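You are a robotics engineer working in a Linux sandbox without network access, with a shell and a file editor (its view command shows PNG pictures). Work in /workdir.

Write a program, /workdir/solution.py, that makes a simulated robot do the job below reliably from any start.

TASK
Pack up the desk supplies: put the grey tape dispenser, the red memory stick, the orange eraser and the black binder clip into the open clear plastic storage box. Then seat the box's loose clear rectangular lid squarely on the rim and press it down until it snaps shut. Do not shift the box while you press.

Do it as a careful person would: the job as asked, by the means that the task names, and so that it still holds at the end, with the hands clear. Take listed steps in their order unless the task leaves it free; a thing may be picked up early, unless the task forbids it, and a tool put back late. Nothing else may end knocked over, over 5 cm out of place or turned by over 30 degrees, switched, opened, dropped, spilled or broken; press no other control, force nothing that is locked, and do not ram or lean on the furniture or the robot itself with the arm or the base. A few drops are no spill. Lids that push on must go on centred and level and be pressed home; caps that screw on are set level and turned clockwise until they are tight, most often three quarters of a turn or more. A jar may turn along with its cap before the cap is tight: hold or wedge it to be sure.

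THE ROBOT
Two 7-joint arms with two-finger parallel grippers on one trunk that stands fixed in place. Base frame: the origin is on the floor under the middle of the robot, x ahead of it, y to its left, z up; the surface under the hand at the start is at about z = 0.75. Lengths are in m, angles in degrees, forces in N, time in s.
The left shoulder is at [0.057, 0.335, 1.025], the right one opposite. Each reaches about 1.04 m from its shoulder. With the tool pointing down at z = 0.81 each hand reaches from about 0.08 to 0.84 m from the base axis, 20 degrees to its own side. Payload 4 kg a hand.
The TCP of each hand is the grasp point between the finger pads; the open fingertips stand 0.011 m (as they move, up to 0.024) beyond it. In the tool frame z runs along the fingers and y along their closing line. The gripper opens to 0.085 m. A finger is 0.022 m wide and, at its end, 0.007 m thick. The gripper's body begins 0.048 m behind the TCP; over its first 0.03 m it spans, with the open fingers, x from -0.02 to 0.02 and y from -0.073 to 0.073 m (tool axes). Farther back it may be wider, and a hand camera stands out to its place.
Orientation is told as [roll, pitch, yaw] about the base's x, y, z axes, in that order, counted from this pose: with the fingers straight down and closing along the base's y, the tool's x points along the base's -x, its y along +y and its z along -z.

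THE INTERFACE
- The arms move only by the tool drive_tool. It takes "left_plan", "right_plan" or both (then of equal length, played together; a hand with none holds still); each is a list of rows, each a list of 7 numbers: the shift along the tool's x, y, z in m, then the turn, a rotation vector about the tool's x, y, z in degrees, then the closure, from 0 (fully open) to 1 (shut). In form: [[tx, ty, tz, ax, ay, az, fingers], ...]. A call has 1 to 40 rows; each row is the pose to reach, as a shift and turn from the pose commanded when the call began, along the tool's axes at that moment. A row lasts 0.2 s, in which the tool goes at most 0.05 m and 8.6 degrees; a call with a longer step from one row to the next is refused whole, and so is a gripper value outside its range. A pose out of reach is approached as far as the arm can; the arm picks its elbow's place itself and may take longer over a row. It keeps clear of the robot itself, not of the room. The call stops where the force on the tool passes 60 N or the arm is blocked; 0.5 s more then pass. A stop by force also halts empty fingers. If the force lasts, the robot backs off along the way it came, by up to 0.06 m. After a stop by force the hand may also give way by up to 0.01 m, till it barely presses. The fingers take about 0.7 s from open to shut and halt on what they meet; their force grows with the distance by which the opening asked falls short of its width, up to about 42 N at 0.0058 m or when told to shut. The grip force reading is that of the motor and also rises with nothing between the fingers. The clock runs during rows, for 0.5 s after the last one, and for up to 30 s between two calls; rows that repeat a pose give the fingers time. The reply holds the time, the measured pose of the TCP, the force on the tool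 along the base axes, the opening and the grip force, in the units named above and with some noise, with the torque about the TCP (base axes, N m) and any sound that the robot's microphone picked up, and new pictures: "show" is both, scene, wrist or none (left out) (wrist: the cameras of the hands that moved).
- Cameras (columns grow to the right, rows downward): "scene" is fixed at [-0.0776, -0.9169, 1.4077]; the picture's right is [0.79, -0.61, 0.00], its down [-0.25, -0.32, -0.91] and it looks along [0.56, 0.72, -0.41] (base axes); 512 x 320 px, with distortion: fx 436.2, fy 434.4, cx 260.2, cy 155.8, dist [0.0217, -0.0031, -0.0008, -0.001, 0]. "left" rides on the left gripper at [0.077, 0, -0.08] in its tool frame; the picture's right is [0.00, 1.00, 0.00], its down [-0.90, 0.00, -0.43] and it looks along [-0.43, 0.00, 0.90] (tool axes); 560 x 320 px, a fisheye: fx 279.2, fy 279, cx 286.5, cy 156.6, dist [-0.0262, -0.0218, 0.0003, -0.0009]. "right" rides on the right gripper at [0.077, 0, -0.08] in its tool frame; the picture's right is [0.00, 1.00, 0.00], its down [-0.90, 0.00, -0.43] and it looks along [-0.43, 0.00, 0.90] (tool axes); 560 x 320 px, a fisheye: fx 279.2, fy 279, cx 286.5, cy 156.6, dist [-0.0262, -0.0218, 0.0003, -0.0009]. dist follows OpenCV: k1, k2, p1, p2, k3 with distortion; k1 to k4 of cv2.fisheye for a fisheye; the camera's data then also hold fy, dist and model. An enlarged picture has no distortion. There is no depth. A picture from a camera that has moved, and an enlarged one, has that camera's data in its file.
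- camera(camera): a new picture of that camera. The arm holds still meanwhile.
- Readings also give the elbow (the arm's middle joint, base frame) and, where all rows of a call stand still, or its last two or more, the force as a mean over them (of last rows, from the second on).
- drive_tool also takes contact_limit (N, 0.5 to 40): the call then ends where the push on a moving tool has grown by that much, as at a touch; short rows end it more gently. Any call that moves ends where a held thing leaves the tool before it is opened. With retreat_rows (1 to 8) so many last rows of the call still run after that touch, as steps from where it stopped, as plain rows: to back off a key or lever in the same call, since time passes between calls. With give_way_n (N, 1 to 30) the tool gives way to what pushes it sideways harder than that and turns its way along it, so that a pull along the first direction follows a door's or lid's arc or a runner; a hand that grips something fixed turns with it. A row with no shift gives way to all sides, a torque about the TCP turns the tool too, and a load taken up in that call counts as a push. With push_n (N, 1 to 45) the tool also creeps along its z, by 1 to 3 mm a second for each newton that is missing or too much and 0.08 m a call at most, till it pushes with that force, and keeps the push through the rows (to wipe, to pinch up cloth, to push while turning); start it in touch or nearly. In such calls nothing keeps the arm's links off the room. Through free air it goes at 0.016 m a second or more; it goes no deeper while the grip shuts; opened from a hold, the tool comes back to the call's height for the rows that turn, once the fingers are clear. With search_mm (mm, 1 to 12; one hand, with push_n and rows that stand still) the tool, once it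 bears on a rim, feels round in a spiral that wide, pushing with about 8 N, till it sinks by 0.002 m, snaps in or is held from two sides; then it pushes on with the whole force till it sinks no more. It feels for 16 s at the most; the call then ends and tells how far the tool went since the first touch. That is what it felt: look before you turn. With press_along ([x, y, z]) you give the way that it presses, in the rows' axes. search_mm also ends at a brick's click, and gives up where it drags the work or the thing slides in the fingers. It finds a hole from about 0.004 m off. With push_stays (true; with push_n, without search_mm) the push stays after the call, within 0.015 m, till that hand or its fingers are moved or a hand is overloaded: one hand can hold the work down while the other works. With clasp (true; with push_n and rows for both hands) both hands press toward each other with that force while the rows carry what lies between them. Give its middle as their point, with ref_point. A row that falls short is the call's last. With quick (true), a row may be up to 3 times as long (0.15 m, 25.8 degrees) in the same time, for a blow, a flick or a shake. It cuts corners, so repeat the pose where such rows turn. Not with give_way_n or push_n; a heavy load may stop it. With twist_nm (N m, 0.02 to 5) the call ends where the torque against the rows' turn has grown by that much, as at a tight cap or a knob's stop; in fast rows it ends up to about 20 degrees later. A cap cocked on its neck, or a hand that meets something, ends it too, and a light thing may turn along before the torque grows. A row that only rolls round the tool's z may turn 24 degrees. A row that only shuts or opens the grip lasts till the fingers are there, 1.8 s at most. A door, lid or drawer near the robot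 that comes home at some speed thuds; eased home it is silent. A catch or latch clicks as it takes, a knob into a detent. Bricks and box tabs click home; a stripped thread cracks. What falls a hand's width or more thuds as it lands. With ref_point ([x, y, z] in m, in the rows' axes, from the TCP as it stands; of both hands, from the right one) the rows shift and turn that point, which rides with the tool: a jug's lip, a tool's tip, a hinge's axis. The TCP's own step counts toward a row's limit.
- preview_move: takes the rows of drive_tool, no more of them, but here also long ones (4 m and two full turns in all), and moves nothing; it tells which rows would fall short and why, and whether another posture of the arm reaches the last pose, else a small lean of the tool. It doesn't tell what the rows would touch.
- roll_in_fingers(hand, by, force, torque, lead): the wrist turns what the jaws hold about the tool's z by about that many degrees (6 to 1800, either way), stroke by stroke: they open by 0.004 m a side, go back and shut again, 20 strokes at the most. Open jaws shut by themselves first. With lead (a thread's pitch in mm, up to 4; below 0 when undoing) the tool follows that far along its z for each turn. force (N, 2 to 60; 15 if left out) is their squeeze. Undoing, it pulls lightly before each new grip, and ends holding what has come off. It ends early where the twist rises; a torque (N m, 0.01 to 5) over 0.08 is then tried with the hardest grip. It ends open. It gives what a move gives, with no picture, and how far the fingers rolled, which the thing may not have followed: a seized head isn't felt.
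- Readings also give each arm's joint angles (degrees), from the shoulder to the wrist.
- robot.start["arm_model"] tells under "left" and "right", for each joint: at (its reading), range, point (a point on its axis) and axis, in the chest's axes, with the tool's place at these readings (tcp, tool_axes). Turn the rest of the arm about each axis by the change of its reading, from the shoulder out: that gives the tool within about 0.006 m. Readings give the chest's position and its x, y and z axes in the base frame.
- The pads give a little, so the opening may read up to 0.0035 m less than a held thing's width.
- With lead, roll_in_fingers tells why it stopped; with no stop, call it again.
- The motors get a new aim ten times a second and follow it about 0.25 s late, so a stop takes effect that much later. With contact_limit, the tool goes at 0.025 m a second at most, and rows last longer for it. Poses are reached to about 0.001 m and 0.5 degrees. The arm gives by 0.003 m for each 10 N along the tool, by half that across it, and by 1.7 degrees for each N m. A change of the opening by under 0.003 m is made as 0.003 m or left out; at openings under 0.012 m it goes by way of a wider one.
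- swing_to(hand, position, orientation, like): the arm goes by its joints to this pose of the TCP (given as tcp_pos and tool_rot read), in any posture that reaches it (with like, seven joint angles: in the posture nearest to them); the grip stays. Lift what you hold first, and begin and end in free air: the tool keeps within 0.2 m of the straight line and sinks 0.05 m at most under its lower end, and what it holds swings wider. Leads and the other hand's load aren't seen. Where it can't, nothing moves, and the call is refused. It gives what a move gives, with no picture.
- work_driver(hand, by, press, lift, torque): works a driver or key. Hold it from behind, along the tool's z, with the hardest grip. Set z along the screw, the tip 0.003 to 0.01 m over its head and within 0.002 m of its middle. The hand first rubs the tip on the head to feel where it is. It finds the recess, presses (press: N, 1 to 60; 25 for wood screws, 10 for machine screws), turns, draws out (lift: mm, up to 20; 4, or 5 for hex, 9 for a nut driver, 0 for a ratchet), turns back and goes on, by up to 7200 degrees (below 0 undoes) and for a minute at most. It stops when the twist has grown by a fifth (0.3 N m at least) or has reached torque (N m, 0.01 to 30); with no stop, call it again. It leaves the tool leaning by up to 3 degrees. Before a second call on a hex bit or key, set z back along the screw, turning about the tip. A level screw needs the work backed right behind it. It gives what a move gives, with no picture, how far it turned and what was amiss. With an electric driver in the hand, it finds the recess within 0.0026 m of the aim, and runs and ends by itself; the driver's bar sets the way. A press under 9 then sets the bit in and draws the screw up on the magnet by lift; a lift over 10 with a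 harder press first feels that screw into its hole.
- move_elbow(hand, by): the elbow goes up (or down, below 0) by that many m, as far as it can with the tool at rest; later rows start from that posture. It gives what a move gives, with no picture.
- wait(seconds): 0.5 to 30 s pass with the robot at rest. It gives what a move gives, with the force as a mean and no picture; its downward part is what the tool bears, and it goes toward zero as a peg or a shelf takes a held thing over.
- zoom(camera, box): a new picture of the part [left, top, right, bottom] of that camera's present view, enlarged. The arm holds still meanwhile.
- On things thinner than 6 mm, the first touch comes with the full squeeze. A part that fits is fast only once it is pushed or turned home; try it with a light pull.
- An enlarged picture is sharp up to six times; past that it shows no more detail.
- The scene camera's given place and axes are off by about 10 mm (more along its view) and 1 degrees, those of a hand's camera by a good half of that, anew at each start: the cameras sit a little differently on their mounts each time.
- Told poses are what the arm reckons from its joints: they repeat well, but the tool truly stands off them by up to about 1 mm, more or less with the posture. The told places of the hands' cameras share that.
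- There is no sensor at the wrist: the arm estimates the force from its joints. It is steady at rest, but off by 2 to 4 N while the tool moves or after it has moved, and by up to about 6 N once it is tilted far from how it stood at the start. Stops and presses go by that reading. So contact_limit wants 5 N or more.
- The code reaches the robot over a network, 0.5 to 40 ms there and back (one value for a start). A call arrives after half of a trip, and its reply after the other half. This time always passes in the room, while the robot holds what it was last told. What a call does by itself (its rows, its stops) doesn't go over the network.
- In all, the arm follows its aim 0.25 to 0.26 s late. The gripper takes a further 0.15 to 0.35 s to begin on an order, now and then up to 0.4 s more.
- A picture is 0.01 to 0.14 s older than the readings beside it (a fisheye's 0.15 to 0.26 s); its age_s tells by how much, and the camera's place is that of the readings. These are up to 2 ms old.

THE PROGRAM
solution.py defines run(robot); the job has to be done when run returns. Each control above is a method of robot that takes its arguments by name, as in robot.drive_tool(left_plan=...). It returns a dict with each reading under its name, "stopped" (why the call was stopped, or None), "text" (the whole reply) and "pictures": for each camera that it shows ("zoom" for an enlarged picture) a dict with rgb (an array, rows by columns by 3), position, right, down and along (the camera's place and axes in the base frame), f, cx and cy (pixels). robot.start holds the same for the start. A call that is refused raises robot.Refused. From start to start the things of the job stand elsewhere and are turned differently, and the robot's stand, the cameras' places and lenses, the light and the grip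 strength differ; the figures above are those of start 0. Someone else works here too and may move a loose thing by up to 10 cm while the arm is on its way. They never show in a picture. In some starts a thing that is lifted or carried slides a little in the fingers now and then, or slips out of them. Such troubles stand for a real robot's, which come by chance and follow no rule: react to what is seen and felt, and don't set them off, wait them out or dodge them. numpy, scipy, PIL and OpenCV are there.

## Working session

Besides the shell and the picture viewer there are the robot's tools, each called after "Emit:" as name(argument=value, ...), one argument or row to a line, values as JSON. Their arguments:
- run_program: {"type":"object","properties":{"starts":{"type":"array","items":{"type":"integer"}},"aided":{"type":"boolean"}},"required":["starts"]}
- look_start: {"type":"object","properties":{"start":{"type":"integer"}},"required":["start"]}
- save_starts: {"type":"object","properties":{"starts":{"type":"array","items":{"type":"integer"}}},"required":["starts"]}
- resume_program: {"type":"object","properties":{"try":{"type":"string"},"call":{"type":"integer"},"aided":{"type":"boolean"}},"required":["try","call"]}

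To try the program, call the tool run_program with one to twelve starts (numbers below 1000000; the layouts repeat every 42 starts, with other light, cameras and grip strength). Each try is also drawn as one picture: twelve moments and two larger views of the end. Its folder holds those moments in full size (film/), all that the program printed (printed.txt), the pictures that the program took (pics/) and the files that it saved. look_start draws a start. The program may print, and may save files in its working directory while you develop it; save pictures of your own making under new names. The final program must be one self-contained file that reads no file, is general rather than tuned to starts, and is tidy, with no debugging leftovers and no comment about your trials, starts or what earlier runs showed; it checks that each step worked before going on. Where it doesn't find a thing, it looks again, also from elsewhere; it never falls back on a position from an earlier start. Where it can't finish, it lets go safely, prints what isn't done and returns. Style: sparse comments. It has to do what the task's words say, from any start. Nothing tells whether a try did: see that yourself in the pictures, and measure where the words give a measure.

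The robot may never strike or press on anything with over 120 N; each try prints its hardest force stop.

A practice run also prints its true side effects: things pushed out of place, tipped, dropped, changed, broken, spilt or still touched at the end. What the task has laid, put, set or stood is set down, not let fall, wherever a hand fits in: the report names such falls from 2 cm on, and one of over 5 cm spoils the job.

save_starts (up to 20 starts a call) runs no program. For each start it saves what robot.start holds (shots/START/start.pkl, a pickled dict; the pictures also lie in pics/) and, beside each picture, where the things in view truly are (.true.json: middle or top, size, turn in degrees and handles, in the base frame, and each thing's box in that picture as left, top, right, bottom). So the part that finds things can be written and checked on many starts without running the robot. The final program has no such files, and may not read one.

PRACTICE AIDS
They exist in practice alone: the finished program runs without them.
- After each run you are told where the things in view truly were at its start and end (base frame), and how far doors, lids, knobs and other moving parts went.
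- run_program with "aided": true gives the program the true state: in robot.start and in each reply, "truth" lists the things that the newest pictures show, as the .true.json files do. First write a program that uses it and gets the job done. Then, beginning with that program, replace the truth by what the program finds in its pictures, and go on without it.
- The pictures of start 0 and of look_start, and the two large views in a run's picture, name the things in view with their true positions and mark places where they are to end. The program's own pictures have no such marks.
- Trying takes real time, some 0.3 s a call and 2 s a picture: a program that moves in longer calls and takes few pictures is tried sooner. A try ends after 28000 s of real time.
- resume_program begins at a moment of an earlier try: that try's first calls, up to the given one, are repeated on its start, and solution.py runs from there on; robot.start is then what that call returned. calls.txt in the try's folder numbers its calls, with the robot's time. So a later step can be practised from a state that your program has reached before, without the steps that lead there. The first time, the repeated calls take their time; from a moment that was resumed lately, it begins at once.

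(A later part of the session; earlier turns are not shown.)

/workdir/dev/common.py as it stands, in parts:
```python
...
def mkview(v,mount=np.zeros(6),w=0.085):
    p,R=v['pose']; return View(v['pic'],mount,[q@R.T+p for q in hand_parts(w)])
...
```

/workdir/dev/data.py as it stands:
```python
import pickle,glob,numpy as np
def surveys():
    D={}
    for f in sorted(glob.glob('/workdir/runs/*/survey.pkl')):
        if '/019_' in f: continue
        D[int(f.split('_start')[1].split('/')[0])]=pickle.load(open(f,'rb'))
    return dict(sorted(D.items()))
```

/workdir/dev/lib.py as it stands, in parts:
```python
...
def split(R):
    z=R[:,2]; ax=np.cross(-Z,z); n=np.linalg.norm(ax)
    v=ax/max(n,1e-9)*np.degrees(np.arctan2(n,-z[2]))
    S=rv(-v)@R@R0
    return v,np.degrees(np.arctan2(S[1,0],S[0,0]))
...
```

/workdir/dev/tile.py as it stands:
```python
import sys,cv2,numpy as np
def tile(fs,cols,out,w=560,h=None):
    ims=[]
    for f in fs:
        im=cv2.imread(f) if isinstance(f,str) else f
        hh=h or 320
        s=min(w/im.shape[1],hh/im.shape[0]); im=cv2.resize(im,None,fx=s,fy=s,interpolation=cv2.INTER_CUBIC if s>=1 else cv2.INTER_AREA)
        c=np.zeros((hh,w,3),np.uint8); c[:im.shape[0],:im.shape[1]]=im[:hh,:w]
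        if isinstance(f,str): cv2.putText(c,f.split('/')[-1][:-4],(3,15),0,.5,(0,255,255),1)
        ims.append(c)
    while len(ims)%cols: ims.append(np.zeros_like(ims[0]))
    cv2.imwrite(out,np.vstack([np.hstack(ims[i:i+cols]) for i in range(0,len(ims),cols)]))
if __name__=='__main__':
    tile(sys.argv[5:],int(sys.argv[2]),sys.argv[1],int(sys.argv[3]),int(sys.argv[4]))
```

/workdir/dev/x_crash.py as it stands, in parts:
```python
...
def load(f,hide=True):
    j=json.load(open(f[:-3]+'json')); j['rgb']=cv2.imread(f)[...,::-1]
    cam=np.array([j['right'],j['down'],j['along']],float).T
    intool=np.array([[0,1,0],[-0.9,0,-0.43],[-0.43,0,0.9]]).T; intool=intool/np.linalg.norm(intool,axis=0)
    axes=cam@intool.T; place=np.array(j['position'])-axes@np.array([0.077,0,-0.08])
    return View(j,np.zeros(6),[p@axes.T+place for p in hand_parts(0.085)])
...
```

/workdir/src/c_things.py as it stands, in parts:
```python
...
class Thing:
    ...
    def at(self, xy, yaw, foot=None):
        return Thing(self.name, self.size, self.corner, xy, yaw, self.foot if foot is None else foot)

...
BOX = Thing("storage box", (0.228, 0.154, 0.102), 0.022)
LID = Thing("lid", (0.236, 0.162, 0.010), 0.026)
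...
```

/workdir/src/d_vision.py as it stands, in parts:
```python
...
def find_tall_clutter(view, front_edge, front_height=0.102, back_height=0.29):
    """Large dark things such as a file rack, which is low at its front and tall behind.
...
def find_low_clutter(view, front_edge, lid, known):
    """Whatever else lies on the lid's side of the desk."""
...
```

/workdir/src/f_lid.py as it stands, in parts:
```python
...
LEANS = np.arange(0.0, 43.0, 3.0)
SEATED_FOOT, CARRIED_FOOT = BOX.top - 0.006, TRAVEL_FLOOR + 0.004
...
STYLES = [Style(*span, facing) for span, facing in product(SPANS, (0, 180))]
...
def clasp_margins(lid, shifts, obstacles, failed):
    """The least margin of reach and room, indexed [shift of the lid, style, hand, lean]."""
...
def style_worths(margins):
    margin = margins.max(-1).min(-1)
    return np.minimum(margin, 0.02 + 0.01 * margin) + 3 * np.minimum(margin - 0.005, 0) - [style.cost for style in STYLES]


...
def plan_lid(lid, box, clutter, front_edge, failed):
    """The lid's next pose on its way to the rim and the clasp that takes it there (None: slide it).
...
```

```bash
cd /workdir; ls runs | tail -30; cat dev/x_crash.py; cat dev/lg.py; ls runs/078* | head -40
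```

```text
073_start171373
074_start171373
075_start171373
076_start734956
077_start113379
077_start124967
077_start171373
077_start305827
077_start345250
077_start487844
077_start560309
077_start733229
077_start805856
077_start81808
077_start837651
077_start867185
078_start194591
078_start21824
078_start52531
078_start533139
078_start558312
078_start654191
078_start686559
078_start76070
078_start792367
078_start874608
079_start76070
080_start76070
081_start76070
082_start76070
import sys,glob,json,re,os,cv2,numpy as np
src=''.join(open('/workdir/src/'+f).read() for f in sorted(os.listdir('/workdir/src')) if f.endswith('.py'))
def note(*a,**k): pass
exec(src)
def load(f,hide=True):
    j=json.load(open(f[:-3]+'json')); j['rgb']=cv2.imread(f)[...,::-1]
    cam=np.array([j['right'],j['down'],j['along']],float).T
    intool=np.array([[0,1,0],[-0.9,0,-0.43],[-0.43,0,0.9]]).T; intool=intool/np.linalg.norm(intool,axis=0)
    axes=cam@intool.T; place=np.array(j['position'])-axes@np.array([0.077,0,-0.08])
    return View(j,np.zeros(6),[p@axes.T+place for p in hand_parts(0.085)])
if __name__=='__main__':
    P='runs/078_start686559/pics/'
    left=[load(P+n) for n in ('006_left.png','008_left.png')]
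    lid=best_outline(left,LID,np.array((0.72,0.25)),SURVEY_RANGE); print('lid',lid.xy,lid.yaw)
    for n in ('022_right.png','024_right.png'):
        for v in load(P+n),load(P+n).without(lid):
            s=search_outline(v,BOX,np.array((0.72,-0.1)),SURVEY_RANGE); f,q=fit_outline([v],s)
            print(n,s.xy,s.yaw,f.xy,f.yaw,q,'true start',fit_outline([v],BOX.at((0.807,-0.024),102))[1])
import sys,re
# lg.py run from to [drop regex]
L=open(f'/workdir/runs/{sys.argv[1]}/log.txt').read().split('\n')
a,b=int(sys.argv[2]),int(sys.argv[3]); drop=sys.argv[4] if len(sys.argv)>4 else 'zzzz'
for l in L:
    m=re.match(r'#(\d+)',l)
    if (not m or a<=int(m[1])<=b) and not re.search(drop,l):
        l=l.replace('the force on the tool changed by as much as was asked; the commanded pose now lies on the row\'s line, as far along as the tool got','LIMIT').replace('drive_tool ','').replace('np.float64','')
        print(re.sub(r'(\d)e-0[4-9]',r'\1e-',re.sub(' +',' ',l))[:200])
runs/078_start194591:
calls.txt
film
film.png
pics
printed.txt
solution.py

runs/078_start21824:
calls.txt
film
film.png
pics
printed.txt
solution.py

runs/078_start52531:
calls.txt
film
film.png
pics
printed.txt
solution.py

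runs/078_start533139:
calls.txt
film
film.png
pics
printed.txt
solution.py

runs/078_start558312:
calls.txt
film
film.png
pics
printed.txt
solution.py
```

```bash
cd /workdir; python dev/ends.py 078 2>&1 | tail -3; cat dev/ends.py
```

```text
400 640
import sys,glob,cv2,numpy as np
sys.path.insert(0,'dev')
from tile import tile
ims=[]
for d in sorted(glob.glob(f'runs/{sys.argv[1]}_*')):
    im=cv2.imread(sorted(glob.glob(d+'/film/*.png'))[-1])
    h,w=im.shape[:2]
    im=im[int(h*.42):,int(w*.2):int(w*.85)].copy()
    im=cv2.convertScaleAbs(im,alpha=1.6,beta=-20)
    cv2.putText(im,d.split('start')[1],(3,15),0,.5,(0,255,255),1)
    ims.append(im)
print(h,w)
tile(ims,3,'viz/ends.png',520,290)
```

View /workdir/viz/ends.png

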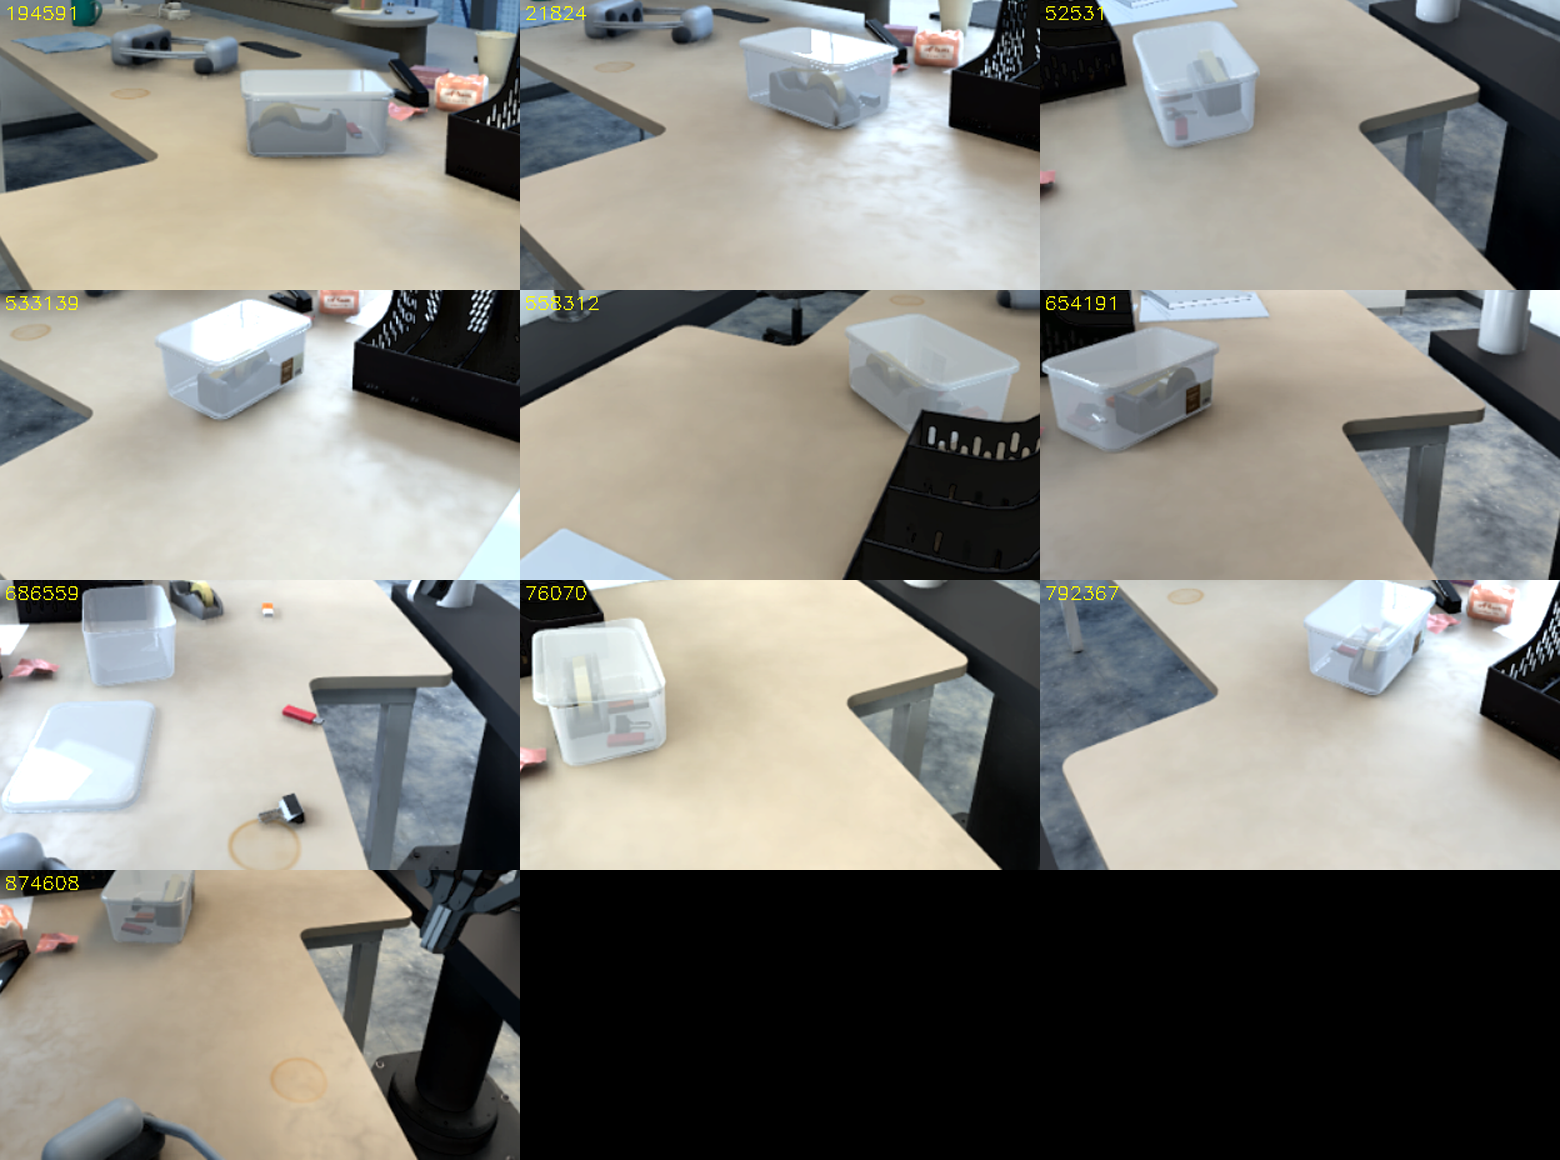

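```bash
cd /workdir; for r in 079 080 081 082; do echo == $r; ls runs/${r}_start76070; done; python dev/lg.py 079_start76070 0 999 'WRIST|PREVIEW' | head -90; python - <<'E'
print([ (n,n%42) for n in (76070,686559,171373,734956,792367,654191,558312,194591,533139,21824,52531,874608,58473,496982,599874,166464,356545,697869,778779,951438,677018,81202)])
E
```

```text
== 079
calls.txt
film
film.png
joints.pkl
log.txt
pics
pics.pkl
printed.txt
solution.py
== 080
calls.txt
film
film.png
pics
printed.txt
solution.py
== 081
calls.txt
film
film.png
joints.pkl
log.txt
pics
pics.pkl
printed.txt
solution.py
== 082
calls.txt
film
film.png
pics
printed.txt
solution.py
#14 t33 calibrated left <lid 0.819,0.219,90 err -1.4,-0.5,-0.1> 0.8568 [1.6 0.393 -15.7 -0.286 0.33 -0.78]
#27 t53 calibrated right <storag 0.834,-0.086,87 err 1.2,0.1,0.7> 0.6675 [1.92 -0.188 -7.87 -0.369 0.453 -0.111]
#27 t53 survey 1 <tape d 0.545,-0.355,-161 err 2.5,0.6,0.0>
#27 t53 survey 1 <memory 0.537,0.275,-128 err -1.9,-0.3,0.3>
#27 t53 survey 1 <eraser 0.650,-0.041,-167 err -0.7,-0.7,0.5>
#27 t53 survey 2 <binder 0.556,0.182,84 err -1.5,2.6,-2.7>
#27 t53 front edge 0.4840
#29 t60 close look tape dispenser <tape d 0.544,-0.356,-160 err 1.8,0.3,1.0> 0.0000
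#29 t60 plan tape dispenser right 0 0.0005 0.0041 [1 13 -0.04 0 0.64 -0.08 -0.08 179 4.54 -14.2 0.53 -0.02]
#31 t62 pre-grasp <tape d 0.545,-0.355,-161 err 3.0,1.0,0.0> 0.0000
#34 t72 gripped 0.0580 0.0580 <tape d 0.544,-0.356,-160 err 1.8,0.3,1.0>
#35 t72 in hand tape dispenser 0 0.5438 -0.3557 200 0.7500 True
#36 t72 TRUE tape dispenser [0.525, -0.363, 0.913] -161 tilt 0 [0.877, 0.949]
#37 t74 TRUE tape dispenser [0.828, -0.129, 0.925] -94 tilt 15 [0.876, 0.975]
#38 t90 moved? <storag 0.834,-0.086,87 err 1.2,0.1,0.7> 0.2453 0.0000 0.0000
#39 t90 TRUE tape dispenser [0.846, -0.107, 0.806] -94 tilt 15 [0.756, 0.855]
#39 t96 put 0.0024 0.0580 [-0.8 -1.7 -5.9] <tape d 0.846,-0.105,-94 err -0.4,2.1,0.3>
#40 t96 TRUE tape dispenser [0.852, -0.104, 0.79] -95 tilt 0 [0.754, 0.826]
#43 t103 close look tape dispenser <tape d 0.853,-0.103,-94 err 1.4,1.1,1.0> 0.0000
#43 t103 follow box <storag 0.833,-0.087,86 err 0.9,0.1,0.3> 0.7453
#43 t103 room <tape d 0.853,-0.103,-94 err 1.4,1.1,1.0> 0.0214 0.0299 right -0.0880 [0.1 -32 8 0.03 0.73 -0.09 0.19 180 0.5 -3.04 0.2 -0.03]
#46 t110 close look memory stick <memory 0.537,0.274,-128 err -1.6,-0.7,-0.2> 0.0412
#46 t110 plan memory stick left 0 -0.0233 -0.0018 [0.98 -0.11 -5.6 -0.01 0.12 0.06 0.25 89.3 -19.5 -18.5 0.01 -0.02]
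#46 t110 aside left 0.0197 0.0151 [0.531 -0.067] onward right 0.0026 0.0042
#48 t117 pre-grasp <memory 0.538,0.276,-128 err -0.6,0.9,-0.3> 0.0221
#51 t126 gripped 0.0191 0.0190 <memory 0.537,0.274,-128 err -1.6,-0.7,-0.2>
#52 t126 in hand memory stick 0 0.5374 0.2743 231.8 0.7500 True
#53 t127 eased 0.0191 19.7
#54 t127 TRUE memory stick [0.539, 0.275, 0.883] -128 tilt 0 [0.878, 0.889]
#55 t129 TRUE memory stick [0.532, -0.067, 0.883] 180 tilt 0 [0.878, 0.889]
#56 t131 TRUE memory stick [0.533, -0.066, 0.756] 180 tilt 0 [0.75, 0.761]
#56 t137 put 0.0010 0.0189 [-0.4 0.3 1.4] <memory 0.531,-0.067,-180 err -2.1,-1.0,0.0>
#61 t148 close look memory stick <memory 0.534,-0.066,-180 err 0.7,0.5,0.4> 0.0581
#61 t148 plan memory stick right 0 0.0003 0.0025 [0.58 29.2 -0.64 0 0.03 0.32 0.19 99.5 13.6 15.6 0.53 -0.02]
#61 t148 aside right 0.0197 0.0151 [0.534 -0.0758] onward right -0.0040 0.0039
#63 t157 pre-grasp <memory 0.534,-0.066,-179 err 0.9,-0.4,0.7> 0.0424
#66 t165 gripped 0.0191 0.0190 <memory 0.534,-0.066,-180 err 0.7,0.5,-0.6>
#67 t165 in hand memory stick 0 0.5337 -0.0655 -179.6 0.7500 True
#68 t166 eased 0.0191 19.7
#69 t166 TRUE memory stick [0.531, -0.066, 0.883] -179 tilt 1 [0.877, 0.889]
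#70 t168 TRUE memory stick [0.791, -0.032, 0.893] -172 tilt 20 [0.877, 0.908]
#71 t171 moved? <storag 0.834,-0.087,87 err 2.0,-0.3,0.6> 0.3774 0.4528 0.0019
#72 t171 TRUE memory stick [0.808, -0.013, 0.769] -172 tilt 20 [0.754, 0.785]
#72 t177 put -0.0003 0.0189 [-0.4 -0.1 0.8] <memory 0.809,-0.012,-172 err 0.7,0.8,-0.4>
#73 t177 TRUE memory stick [0.808, -0.013, 0.759] -171 tilt 0 [0.754, 0.765]
#76 t183 close look memory stick <memory 0.809,-0.012,-170 err 1.5,1.3,0.7> 0.0292
#76 t183 follow box <storag 0.835,-0.088,86 err 2.7,-0.6,-0.2> 0.5660
#78 t185 close look eraser <eraser 0.651,-0.040,-168 err 0.4,0.5,0.2> 0.1308
#78 t185 plan eraser right 90 0.0022 0.0084 [0.64 33.5 -3.17 0 0 -0.02 0.25 0.58 18.9 24 0.36 -0]
#80 t193 pre-grasp <eraser 0.649,-0.039,-168 err -1.5,1.4,0.0> 0.1233
#83 t201 gripped 0.0623 0.0620 <eraser 0.651,-0.040,-168 err -0.6,0.5,0.2>
#84 t201 in hand eraser 0 0.6514 -0.0395 -167.8 0.7500 True
#85 t202 eased 0.0623 19.6
#86 t202 TRUE eraser [0.652, -0.039, 0.882] -168 tilt 0 [0.876, 0.888]
#87 t204 TRUE eraser [0.789, -0.101, 0.895] 81 tilt 32 [0.876, 0.915]
#88 t208 moved? <storag 0.834,-0.087,86 err 1.8,-0.5,0.4> 0.4434 0.3679 0.0021
#89 t208 TRUE eraser [0.797, -0.089, 0.774] 80 tilt 32 [0.754, 0.793]
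#89 t214 put 0.0019 0.0623 [1 -0.3 0.9] <eraser 0.796,-0.089,83 err -0.5,-0.1,2.5>
#90 t214 TRUE eraser [0.796, -0.088, 0.76] 81 tilt 0 [0.754, 0.766]
#93 t219 close look eraser <eraser 0.797,-0.087,82 err 1.1,1.2,0.7> 0.0440
#93 t219 follow box <storag 0.834,-0.087,86 err 1.7,0.3,0.1> 0.6698
#96 t226 close look binder clip <binder 0.556,0.182,88 err -1.8,2.5,0.6> 0.1013
#96 t226 plan binder clip right 0 0.0003 0.0024 [0.84 -13 0 -0.02 0 -0.1 0.26 89.5 9.87 -27.8 0.21 -0.01]
#96 t226 aside left 0.0184 0.0156 [0.53 -0.0581] onward right -0.0046 0.0030
#99 t240 pre-grasp <binder 0.559,0.174,86 err 0.7,-5.5,-1.5> 0.1667
#102 t249 gripped 0.0320 0.0320 <binder 0.556,0.182,88 err -0.8,2.5,-0.4>
#103 t249 in hand binder clip 0 0.5562 0.1815 87.55 0.7500 True
#104 t250 eased 0.0320 19.8
#105 t250 TRUE binder clip [0.556, 0.178, 0.885] -2 tilt 0 [0.876, 0.893]
#106 t252 TRUE binder clip [0.79, -0.111, 0.901] 89 tilt 30 [0.879, 0.924]
#107 t256 moved? <storag 0.833,-0.087,86 err 1.2,0.4,0.3> 0.5755 0.6792 0.0011
#108 t256 TRUE binder clip [0.797, -0.107, 0.801] 88 tilt 33 [0.778, 0.825]
#108 t261 SAYS stopped in row 13 (right hand): LIMIT (r [0.801 -0.112 0.824] [0.6 0 -0.8] [5 67 -30 42 24 57 -26])
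#108 t261 put 0.0234 0.0320 [0.6 0 -0.8] <binder 0.793,-0.106,172 err -4.2,1.0,-5.5>
#109 t261 TRUE binder clip [0.789, -0.111, 0.901] 88 tilt 33 [0.877, 0.924]
#111 t263 TRUE binder clip [0.555, 0.178, 0.885] -2 tilt 5 [0.874, 0.896]
#112 t267 TRUE binder clip [0.557, 0.178, 0.76] -3 tilt 4 [0.75, 0.771]
#112 t273 put 0.0020 0.0320 [-0.1 1.2 2.3] <binder 0.793,-0.106,172 err 235.8,-284.0,85.5>
#116 t280 outline right <storag 0.834,-0.086,87 err 0.3,0.9,0.7> 0.7925
#119 t287 close look binder clip <binder 0.554,0.180,91 err -2.7,3.0,4.1> 0.0873
#119 t287 plan binder clip right 0 -0.0074 0.0011 [0.75 0.28 3.36 -0.02 0.16 0.26 0.25 89.9 17.1 -11.6 0.52 -0]
#119 t287 aside left 0.0184 0.0163 [0.524 -0.0374] onward right -0.0065 0.0021
#123 t302 TRUE binder clip [0.593, 0.115, 0.758] -2 tilt 0 [0.75, 0.767]
#124 t309 gripped 0.0000 0.0320 <binder 0.554,0.180,91 err -38.7,65.0,3.1>
#124 t309 NOT TAKEN binder clip False 0.5543 0.1800 91.12 0.7500
#129 t320 close look binder clip <binder 0.592,0.116,86 err -0.9,1.1,-2.0> 0.1227
#131 t323 close look binder clip <binder 0.591,0.117,90 err -1.6,2.0,1.8> 0.1054
#131 t323 plan binder clip right 0 -0.0103 0.0006 [0.67 -5.58 5.09 -0.02 0 0.08 0.23 91.5 -8.97 -28 0.27 -0.01]
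#131 t323 aside right 0.0184 0.0163 [0.546 -0.0552] onward right -0.0060 0.0017
#134 t337 pre-grasp <binder 0.592,0.111,88 err -0.6,-4.5,0.2> 0.2503
[(76070, 8), (686559, 27), (171373, 13), (734956, 40), (792367, 37), (654191, 41), (558312, 6), (194591, 5), (533139, 33), (21824, 26), (52531, 31), (874608, 0), (58473, 9), (496982, 38), (599874, 30), (166464, 18), (356545, 7), (697869, 39), (778779, 15), (951438, 12), (677018, 20), (81202, 16)]
```

```bash
cd /workdir; python dev/lg.py 079_start76070 140 999 'WRIST|PREVIEW|LIMIT' | head -70; echo; python dev/lg.py 081_start76070 0 999 'WRIST|PREVIEW|LIMIT|stopped in row' | head -50; sed -n 136,200p runs/078_start76070/calls.txt | cut -c1-130
```

```text
#140 t346 TRUE binder clip [0.592, 0.115, 0.886] -1.0000 tilt 0 [0.878, 0.895]
#141 t348 TRUE binder clip [0.548, -0.055, 0.886] 90 tilt 0 [0.877, 0.894]
#142 t352 TRUE binder clip [0.548, -0.055, 0.759] 90 tilt 0 [0.75, 0.768]
#142 t358 put 0.0002 0.0320 [1 0.7 0.4] <binder 0.546,-0.055,180 err -2.3,-0.2,-0.0>
#146 t363 close look binder clip <binder 0.546,-0.053,177 err -2.3,1.6,-3.3> 0.1481
#146 t363 plan binder clip right 0 0.0009 0.0036 [0.5 -10.4 4.01 -0.02 0.02 -0.25 0.25 91.7 -10.3 -27.6 0.14 -0.02]
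#146 t363 aside left 0.0184 0.0163 [0.538 -0.0424] onward right 0.0018 0.0026
#148 t372 pre-grasp <binder 0.553,-0.055,-179 err 5.5,0.1,0.7> 0.1961
#151 t379 TRUE binder clip [0.548, -0.053, 0.759] 85 tilt 1 [0.75, 0.767]
#151 t381 gripped 0.0324 0.0320 <binder 0.546,-0.053,177 err -2.3,-0.4,1.7>
#152 t381 in hand binder clip 0 0.5457 -0.0534 176.7 0.7500 True
#153 t382 eased 0.0324 19.7
#154 t382 TRUE binder clip [0.55, -0.053, 0.885] 85 tilt 1 [0.877, 0.894]
#155 t384 TRUE binder clip [0.79, -0.138, 0.9] 83 tilt 31 [0.877, 0.923]
#156 t386 moved? <storag 0.835,-0.087,87 err 1.4,-0.1,0.6> 0.6604 0.6509 0.0017
#157 t386 TRUE binder clip [0.794, -0.139, 0.778] 84 tilt 31 [0.755, 0.801]
#157 t392 put 0.0006 0.0324 [1.8 -0.2 -1] <binder 0.792,-0.140,-179 err -1.8,-1.0,7.0>
#158 t392 TRUE binder clip [0.793, -0.139, 0.762] 81 tilt 0 [0.754, 0.771]
#161 t397 close look binder clip <binder 0.792,-0.137,172 err -1.3,2.1,0.5> 0.0370
#161 t397 follow box <storag 0.835,-0.085,87 err 0.8,1.8,0.6> 0.5943
#163 t399 outline right <storag 0.835,-0.087,87 err 1.0,0.2,0.7> 0.7925
#166 t406 outline left <lid 0.819,0.219,90 err -0.8,-0.7,0.1> 0.8273
#166 t406 lid plan -0.0352 ([0.835 -0.0868] 86.69 0.8460 ((0 0.2360 0.0000 0) {'left': (27.0), 'right': (33.0)}))
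#169 t418 moved? <lid 0.818,0.220,90 err -2.4,0.1,0.0> 0.3727 0.3818 0.0019
#171 t424 TRUE tape dispenser [0.855, -0.1, 0.79] -96 tilt 0 [0.754, 0.826]
#171 t424 TRUE storage box [0.835, -0.083, 0.801] 84 tilt 0 [0.75, 0.852]
#171 t424 TRUE memory stick [0.814, -0.008, 0.759] -172 tilt 0 [0.754, 0.765]
#171 t424 TRUE eraser [0.799, -0.083, 0.76] 79 tilt 0 [0.754, 0.766]
#171 t424 TRUE binder clip [0.792, -0.134, 0.762] 79 tilt 0 [0.754, 0.771]
#171 t426 clasp 0.0078 [1.1 5.5 0.2] [-0.4 -3.2 3.7] <lid 0.819,0.219,90 err -1.8,1.3,0.1>
#173 t426 TRUE box lid [0.82, 0.219, 0.883] -90 tilt 1 [0.876, 0.89]
#173 t428 clasp 0.0078 [0.6 4.7 -0.2] [1.3 -4.1 -0.5] <lid 0.819,0.219,90 err -0.8,0.3,0.1>
#174 t428 TRUE box lid [0.836, -0.087, 0.884] -93 tilt 1 [0.877, 0.891]
#174 t434 clasp 0.0081 [1.2 6 0.3] [1 -4.1 -1.6] <lid 0.835,-0.087,87 err -1.0,0.2,-0.3>
#175 t434 TRUE box lid [0.836, -0.088, 0.861] -94 tilt 1 [0.853, 0.869]
#175 t435 clasp 0.0083 [-0.6 5.1 0.9] [-0.1 -4.5 -1.3] <lid 0.835,-0.087,87 err -1.0,1.2,0.7>
#176 t435 TRUE box lid [0.837, -0.087, 0.857] -94 tilt 0 [0.851, 0.863]
#176 t438 clasp 0.0085 [0.1 5.2 5.4] [1 -3.6 1.8] <lid 0.835,-0.087,87 err -2.0,0.2,0.7>
#182 t450 SAYS stopped in row 9 (right hand): LIMIT (r [0.832 -0.0877 0.888] [2 -1.7 1.4] [3 61 -38 55 48 43 -25])
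#182 t450 pressed 5 [0.000325 0.000339 0.00581] [2 -1.7 1.4] False
#185 t457 SAYS stopped in row 9 (right hand): LIMIT (r [0.836 -0.013 0.888] [1.2 0.1 -0.4] [13 65 -36 44 46 48 -26])
#185 t457 pressed 5 [-7.06e- 0.000164 0.00571] [1.2 0.1 -0.4] False
#188 t464 SAYS stopped in row 8 (right hand): LIMIT (r [0.782 -0.0856 0.888] [0 0.5 1.5] [4 54 -33 69 47 35 -32])
#188 t464 pressed 5 [0.000341 -0.000449 0.00581] [0 0.5 1.5] False
#191 t471 SAYS stopped in row 9 (right hand): LIMIT (r [0.827 -0.163 0.885] [0.3 -0.6 0.4] [-5 58 -37 62 44 37 -19])
#191 t471 pressed 5 [0.000256 0.000413 0.00301] [0.3 -0.6 0.4] False
#194 t479 SAYS stopped in row 10 (right hand): LIMIT (r [0.881 -0.0915 0.885] [0.8 -0.3 0] [7 68 -36 36 41 50 -13])
#194 t479 pressed 5 [-0.000192 -0.000573 0.00311] [0.8 -0.3 0] False
#195 t480 square up [5.71 5.81 3.01 3.11] [-0.941 1.06 0]
#197 t484 SAYS stopped in row 10 (right hand): LIMIT (r [0.855 -0.114 0.886] [1 0.5 1.9] [3 62 -35 50 41 43 -17])
#197 t484 pressed 5 [0.00041 0.000941 0.00341] [1 0.5 1.9] False
#199 t485 TRUE box lid [0.837, -0.084, 0.855] -94 tilt 3 [0.844, 0.866]
#199 t488 slid [-0.0033 0.003 -0.0011] [3.7 -1.6 6.3]
#200 t488 TRUE box lid [0.835, -0.082, 0.851] -95 tilt 0 [0.846, 0.856]
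#200 t489 SAYS heard: snap (r [0.849 -0.108 0.898] [0.8 0.4 -0.8] [3 61 -34 50 40 44 -17])
#202 t496 SAYS stopped in row 11 (right hand): LIMIT (r [0.835 -0.0137 0.882] [0.2 -0.9 0.3] [14 64 -30 44 40 46 -24])
#202 t496 pressed 5 [-0.000607 -0.000536 0.000108] [0.2 -0.9 0.3] True
#205 t504 SAYS stopped in row 10 (right hand): LIMIT (r [0.781 -0.0853 0.882] [0.4 -0.6 1] [6 53 -28 69 41 33 -28])
#205 t504 pressed 5 [0.000141 -0.000149 0.000208] [0.4 -0.6 1] True
#208 t512 SAYS stopped in row 11 (right hand): LIMIT (r [0.826 -0.163 0.882] [-1 0.2 0.9] [-3 57 -32 62 38 36 -16])
#208 t512 pressed 5 [-0.000644 0.000213 0.000108] [-1 0.2 0.9] True
#211 t519 SAYS stopped in row 11 (right hand): LIMIT (r [0.881 -0.0911 0.882] [1.1 -1.3 1.1] [8 67 -31 37 36 48 -12])
#211 t519 pressed 5 [-9.19e- -0.000173 0.000108] [1.1 -1.3 1.1] True
#212 t520 square up [0.108 0.208 0.108 0.108] [0 0 0]
#214 t527 SAYS stopped in row 19 (right hand): LIMIT (r [0.832 -0.0884 0.882] [1.3 -0.8 0.9] [7 59 -27 56 36 38 -20])
#214 t527 pressed 20 [0.00112 -0.000361 -0.000192] [1.3 -0.8 0.9] True
#999 t0 FINAL box lid [0.836, -0.082, 0.851] -95.0 0 [0.846, 0.856]
#999 t0 FINAL storage box [0.836, -0.082, 0.801] 84.0 0 [0.75, 0.852]


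#2 t343 belief error [1.07 0.119 0.408] [-1.27e-14 33 -162] [0 33.3 -162] <storag 0.829,-0.085,87 err 0.0,0.0,0.0> <lid 0.832,-0.085,-93 err 0.0,0.0,0.0> [3 0]
#5 t348 pressed 5 [0.0003 0.000499 0.00221] [0.7 -1.3 0.7] False
#6 t349 LID [3 0 52] -93 87 3 [0.844, 0.862] [0.829, -0.085, 0.801]
#8 t356 pressed 5 [0.00019 5.94e- 0.00231] [-0.3 -0.2 0.9] False
#9 t357 LID [4 0 52] -93 87 3 [0.844, 0.862] [0.829, -0.085, 0.801]
#11 t363 pressed 5 [-0.00024 -0.000208 0.00461] [1 -0.3 0.8] False
#12 t364 LID [4 0 52] -93 87 3 [0.844, 0.862] [0.829, -0.085, 0.801]
#14 t371 pressed 5 [1.02e- -0.000461 0.00211] [1 0.5 0.8] False
#15 t372 LID [4 0 52] -93 87 3 [0.844, 0.862] [0.829, -0.085, 0.801]
#17 t378 pressed 5 [-0.000459 0.000306 -9.18e-] [-0.3 -1.3 1.2] False
#18 t379 LID [4 0 52] -93 87 3 [0.844, 0.862] [0.829, -0.085, 0.801]
#18 t379 square up [2.31 4.61 2.11 -0.0918] [-0.999 0.0401 0]
#20 t384 pressed 5 [0.00042 2.3e- 0.000908] [0 -1.3 0.6] False
#22 t385 TRUE box lid [0.831, -0.084, 0.853] -93 tilt 3 [0.845, 0.862]
#22 t387 slid [-0.004 0.0002 0.0001] [2.7 -0.2 6.7]
#23 t387 TRUE box lid [0.828, -0.085, 0.851] -93 tilt 0 [0.846, 0.856]
#23 t388 SAYS heard: snap (r [0.845 -0.0869 0.898] [0.6 -0.6 -0.4] [10 58 -18 50 21 40 -10])
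#23 t388 LID [-1 0 50] -93 87 0 [0.846, 0.856] [0.829, -0.085, 0.801]
#25 t394 pressed 5 [-0.00081 -0.000441 -9.18e-] [-0.6 -0.2 1.7] True
#26 t395 LID [-1 0 50] -93 87 0 [0.846, 0.856] [0.829, -0.085, 0.801]
#28 t402 pressed 5 [-0.00064 0.000492 -9.18e-] [-0.2 -0.5 0.2] True
#29 t403 LID [-1 0 50] -93 87 0 [0.846, 0.856] [0.829, -0.085, 0.801]
#31 t410 pressed 5 [0.00041 3.86e- -9.18e-] [-0.8 0 1.7] True
#32 t410 LID [-1 0 50] -93 87 0 [0.846, 0.856] [0.829, -0.085, 0.801]
#34 t418 pressed 5 [0.000141 -0.000394 -9.18e-] [1 -1.1 1.8] True
#35 t418 LID [-1 0 50] -93 87 0 [0.846, 0.856] [0.829, -0.085, 0.801]
#35 t418 square up [-0.0918 -0.0918 -0.0918 -0.0918] [0 0 0]
#37 t425 pressed 20 [0.0007 0.000199 -9.18e-] [0.1 0.3 2.4] True
#38 t426 LID [0 0 50] -93 87 0 [0.846, 0.856] [0.829, -0.085, 0.801]
#39 t427 result True
#999 t0 FINAL box lid [0.829, -0.085, 0.851] -93.0 0 [0.846, 0.856]
#999 t0 FINAL storage box [0.829, -0.085, 0.801] 87.0 0 [0.75, 0.852]

136 321.3 s preview_move
137 324.0 s drive_tool
138 329.5 s drive_tool
139 331.1 s drive_tool
140 333.2 s drive_tool
141 334.8 s drive_tool
142 335.7 s drive_tool
143 339.4 s drive_tool
144 342.4 s drive_tool
145 343.5 s drive_tool
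146 346.1 s drive_tool
147 347.0 s drive_tool
148 350.5 s drive_tool
149 352.9 s drive_tool
150 353.8 s drive_tool
151 357.9 s drive_tool
152 360.3 s drive_tool
153 361.2 s drive_tool
154 365.3 s drive_tool
155 367.7 s drive_tool
156 368.6 s drive_tool
157 372.7 s drive_tool
158 375.6 s drive_tool
159 376.6 s drive_tool
160 378.1 s drive_tool
161 380.7 s drive_tool
162 382.0 s drive_tool
163 383.9 s drive_tool
164 385.1 s drive_tool
165 388.7 s drive_tool
166 391.7 s drive_tool
167 392.6 s drive_tool
168 396.7 s drive_tool
169 399.8 s drive_tool
170 400.7 s drive_tool
171 404.8 s drive_tool
172 407.9 s drive_tool
173 408.8 s drive_tool
174 413.0 s drive_tool
175 415.7 s drive_tool
176 416.6 s drive_tool
177 420.2 s drive_tool
178 423.4 s drive_tool
179 424.7 s drive_tool
180 426.6 s drive_tool
181 427.8 s drive_tool
182 431.4 s drive_tool
183 433.5 s drive_tool
184 434.4 s drive_tool
185 438.6 s drive_tool
186 441.3 s drive_tool
187 442.4 s drive_tool
188 446.5 s drive_tool
189 449.2 s drive_tool
190 450.4 s drive_tool
191 454.5 s drive_tool
192 456.7 s drive_tool
193 457.7 s drive_tool
194 458.8 s drive_tool
195 460.6 s drive_tool
196 460.6 s camera
197 462.2 s drive_tool
198 462.2 s camera
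199 464.8 s drive_tool
200 464.8 s camera
```

```bash
cd /workdir; python - <<'E'
import glob,re
rows=[]
for d in sorted(glob.glob('runs/0[4-9]*')):
    try: L=open(d+'/log.txt').read().split('\n')
    except: continue
    idx=[i for i,l in enumerate(L) if 'lid plan' in l]
    if not idx: continue
    n=int(d.split('start')[1])
    sc=[float(L[i].split('lid plan ')[1].split()[0]) for i in idx]
    moves=[l.split('TRUE storage box')[1][:30] for l in L[idx[0]:] if 'TRUE storage box' in l]
    sq=[l.split('square up')[1] for l in L[idx[0]:] if 'square up' in l]
    rows.append((n%42,d[5:8],n,sc,len(moves),len(sq)))
for r in sorted(rows):
    if min(r[3])<0.0 or r[4] or r[5]>1: print(r)
print(len(rows), sum(r[5]>0 for r in rows))
E
```

```text
(8, '046', 134, [-0.0217, -0.017], 0, 2)
(8, '053', 176, [-0.0221, -0.0169], 0, 2)
(8, '062', 218, [-0.0216, -0.0176], 0, 0)
(8, '064', 218, [-0.0215, -0.0156], 0, 2)
(8, '079', 76070, [-0.0352], 1, 2)
(13, '070', 171373, [0.0139, 0.0202], 0, 2)
(15, '043', 99, [0.0027, 0.0081, 0.0203], 0, 2)
(15, '053', 183, [0.0026, 0.0081, 0.0203], 0, 2)
(19, '053', 145, [0.002, 0.008, 0.0202], 0, 2)
(19, '053', 187, [0.0018, 0.0076, 0.02], 0, 2)
(19, '054', 187, [0.0019, 0.008, 0.0202], 0, 2)
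(20, '060', 365168, [-0.0027, 0.0029], 0, 0)
(20, '062', 230, [-0.004, 0.0021], 0, 0)
(20, '063', 230, [-0.0037, 0.0031, 0.0153], 1, 2)
(30, '043', 72, [0.0079, 0.0202], 0, 2)
(32, '042', 32, [0.0128, 0.0139, 0.02], 1, 2)
(32, '043', 32, [0.0132, 0.0142, 0.0203], 0, 2)
(32, '046', 74, [0.0129, 0.0141, 0.0202], 0, 2)
(32, '047', 116, [0.0135, 0.0143, 0.0202], 0, 2)
(35, '047', 119, [-0.0065, -0.0052, 0.001, 0.0145, 0.0202], 0, 0)
(37, '047', 121, [0.0021, 0.0073, 0.0195], 0, 2)
(38, '047', 122, [0.0019, 0.008, 0.0203], 0, 2)
(39, '047', 123, [0.0139, 0.0202], 0, 2)
(39, '058', 798291, [0.0133, 0.0197], 0, 2)
(39, '065', 798291, [0.0124, 0.0183], 0, 2)
(40, '047', 124, [0.0141, 0.0187], 0, 2)
(40, '069', 734956, [0.014, 0.0197], 0, 2)
(41, '042', 41, [-0.06], 0, 0)
(41, '043', 41, [0.0064, 0.0083, 0.0131], 1, 2)
(41, '046', 83, [-0.009, -0.0079, -0.0018], 0, 0)
(41, '046', 125, [-0.009, -0.0079, -0.0018], 0, 2)
(41, '053', 167, [-0.009, -0.0079, -0.0018], 0, 2)
(41, '062', 209, [-0.0091, -0.0079, -0.0018], 0, 0)
(41, '063', 209, [-0.0091, -0.0079, -0.0018], 0, 2)
68 29
```

```bash
cd /workdir; cat dev/x_press.py; cat dev/sub.py; cat dev/common.py | head -40; cat runs/078_start76070/printed.txt | tail -20
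```

```text
def _run(robot):
    site = Site(robot); arms = site.arms
    robot.camera(camera='right'); robot.r.camera(camera='scene'); robot.wait(seconds=0.5)
    box, lid = _true(BOX), _true(LID)
    site.box = box.at(box.xy, box.yaw + 0.7)
    site.clutter = []
    p = Presser(site)
    err = arms.pose('right')[0] - p.above
    note('belief error', err * 1000, to_rpy(p.axes), to_rpy(arms.pose('right')[1]), box, lid, (lid.xy - box.xy) * 1000)
    if np.linalg.norm(err[:2]) < 0.01:
        site.box = box.at(box.xy + err[:2], box.yaw + 0.7)
    site.lid = LID.at(site.box.xy, site.box.yaw, SEATED_FOOT)
    arms.closure['left'] = 1.0
    old = Presser.press
    def press(self, spot, *a, **k):
        r = old(self, spot, *a, **k)
        t, b = DBG['truth']['box lid'], DBG['truth']['storage box']
        note('   LID', np.subtract(t['centre'], b['centre']) * 1000, t['yaw'], b['yaw'], t.get('tilt'), t.get('foot_top_z'), b['centre'])
        return r
    Presser.press = press
    note('result', press_lid(site))
def sub(p,a,b):
    p='/workdir/src/'+p; s=open(p).read(); assert s.count(a)==1,(p,s.count(a),a); open(p,'w').write(s.replace(a,b))
import sys,time,os; sys.path.insert(0,'/workdir/dev')
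exec(''.join(open('/workdir/src/'+f).read() for f in sorted(os.listdir('/workdir/src')) if f.endswith('.py')))
def note(*a,**k): pass
from data import surveys
from tile import tile
def mkview(v,mount=np.zeros(6),w=0.085):
    p,R=v['pose']; return View(v['pic'],mount,[q@R.T+p for q in hand_parts(w)])
def true(v,k):
    t=v['truth']['box lid' if k is LID else k.name]; return k.at(t['centre'],t['yaw']+(90 if k is CLIP else 0))
def err(a,b): return np.round(np.append((a.xy-b.xy)*1000,wrap(a.yaw-b.yaw,180)),1)
import glob,pickle
def allpics(pattern='*'):
    "yields (label, record, mount)"
    for f in sorted(glob.glob(f'/workdir/runs/{pattern}/pics.pkl')):
        D=pickle.load(open(f,'rb'))
        if not D['mounts'] or not D['pics'] or not D['pics'][0]['truth']: continue
        for p in D['pics']: yield f"{f.split('/')[3]}#{p['n']}",p,D['mounts'][p['hand']]
def oldpics():
    M=pickle.load(open('/workdir/dev/mounts.pkl','rb'))
    for s,V in surveys().items():
        for i,v in enumerate(V): v['width']=0.085; yield f'old{s}#{i}',v,M[s,v['hand']]
def pic(label):
    r,n=label.split('#')
    for l,p,m in (oldpics() if r.startswith('old') else allpics(r)):
        if l==label: return p,mkview(p,m,p['width'])
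Stopped: the lid was not found again
Not done: close the box
```

```bash
cd /workdir; cp -r src src_bak082; cat > dev/x_tight.py <<'E'
from common import *
D=pickle.load(open('/workdir/runs/079_start76070/pics.pkl','rb'))
P=D['pics']; M=D['mounts']; fe=D['front_edge']
V=[mkview(p,M[p['hand']],p['width']) for p in P[:12]]
lid=LID.at((0.819,0.219),90); box=BOX.at((0.835,-0.0868),86.69)
clutter=find_tall_clutter(V[7],fe)+[find_low_clutter(V[1],fe,lid,[lid,box])]
st=STYLES[0]
np.set_printoptions(precision=1,suppress=True,linewidth=200)
print(LEANS)
for nm,l,ob in (('seat',lid.at(box.xy,box.yaw,SEATED_FOOT),clutter),('pick',lid,[box]+clutter),('pick no box',lid,clutter)):
    m=clasp_margins(l,np.zeros((1,3)),ob,[])[0]
    print(nm); print(m[0]*1000); print(style_worths(m)*1000)
for dx in (0,-0.002,-0.004,-0.006,0.002):
    b=box.at(box.xy+(dx,0),box.yaw)
    s=plan_lid(lid,b,clutter,fe,[]); print(dx,s[0].xy,s[0].yaw,s[0].foot,s[1])
E
cd dev && sed -i 's/^def note(\*a,\*\*k): pass/def note(*a,**k):\n    if a and a[0]=="lid plan" and os.environ.get("V"): print(a[:2])/' common.py && V=1 python x_tight.py
```

```text
[ 0.  3.  6.  9. 12. 15. 18. 21. 24. 27. 30. 33. 36. 39. 42.]
seat
[[-131.2 -114.9  -98.3  -81.7  -65.1  -48.4  -31.7  -15.2    1.3   17.5   25.    25.    25.    25.    15.5]
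 [ -75.3  -58.7  -41.8  -24.9   -8.3   -7.9   -7.5   -7.2   -6.9   -6.5   -6.2   -5.9   -5.6   -5.3   -5. ]]
[  -35.2   -35.2 -4015.  -4015.    -54.5   -73.    -32.7   -32.7]
pick
[[ -60.9  -44.   -26.8   -9.5    7.9    9.    12.9   14.8   13.7   12.2   10.4   -2.2  -14.6  -25.8  -89.9]
 [-161.9 -146.9 -131.8 -116.7 -101.5  -86.4  -71.4  -56.4  -41.7  -27.2  -13.    -2.2   -4.4   -1.6    2.6]]
[   -4.8   -29.1 -4015.  -4015.    -88.    -88.    -93.4  -195.2]
pick no box
[[ -60.9  -44.   -26.8   -9.5    7.9    9.    12.9   14.8   13.7   12.2   10.4   -2.2  -14.6  -25.8  -89.9]
 [-161.9 -146.9 -131.8 -116.7 -101.5  -86.4  -71.4  -56.4  -41.7  -27.2  -13.     0.9   14.4   25.    25. ]]
[   14.8    10.4 -4015.  -4015.    -88.    -88.    -93.4  -195.2]
('lid plan', np.float64(-0.03518477454781532))
0 [ 0.8 -0.1] 86.69 0.846 (Style(span=0, length=np.float64(0.236), cost=0.0, facing=0), {'left': np.float64(27.0), 'right': np.float64(33.0)})
('lid plan', np.float64(-0.022124631330370903))
-0.002 [ 0.8 -0.1] 86.69 0.846 (Style(span=0, length=np.float64(0.236), cost=0.0, facing=0), {'left': np.float64(27.0), 'right': np.float64(42.0)})
('lid plan', np.float64(-0.023136665235193095))
-0.004 [0.7 0.2] 90.0 0.75 None
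('lid plan', np.float64(-0.02097819943997415))
-0.006 [0.7 0.2] 90.0 0.75 None
('lid plan', np.float64(-0.03518477454781532))
0.002 [ 0.8 -0.1] 86.69 0.846 (Style(span=0, length=np.float64(0.236), cost=0.0, facing=0), {'left': np.float64(27.0), 'right': np.float64(33.0)})
```

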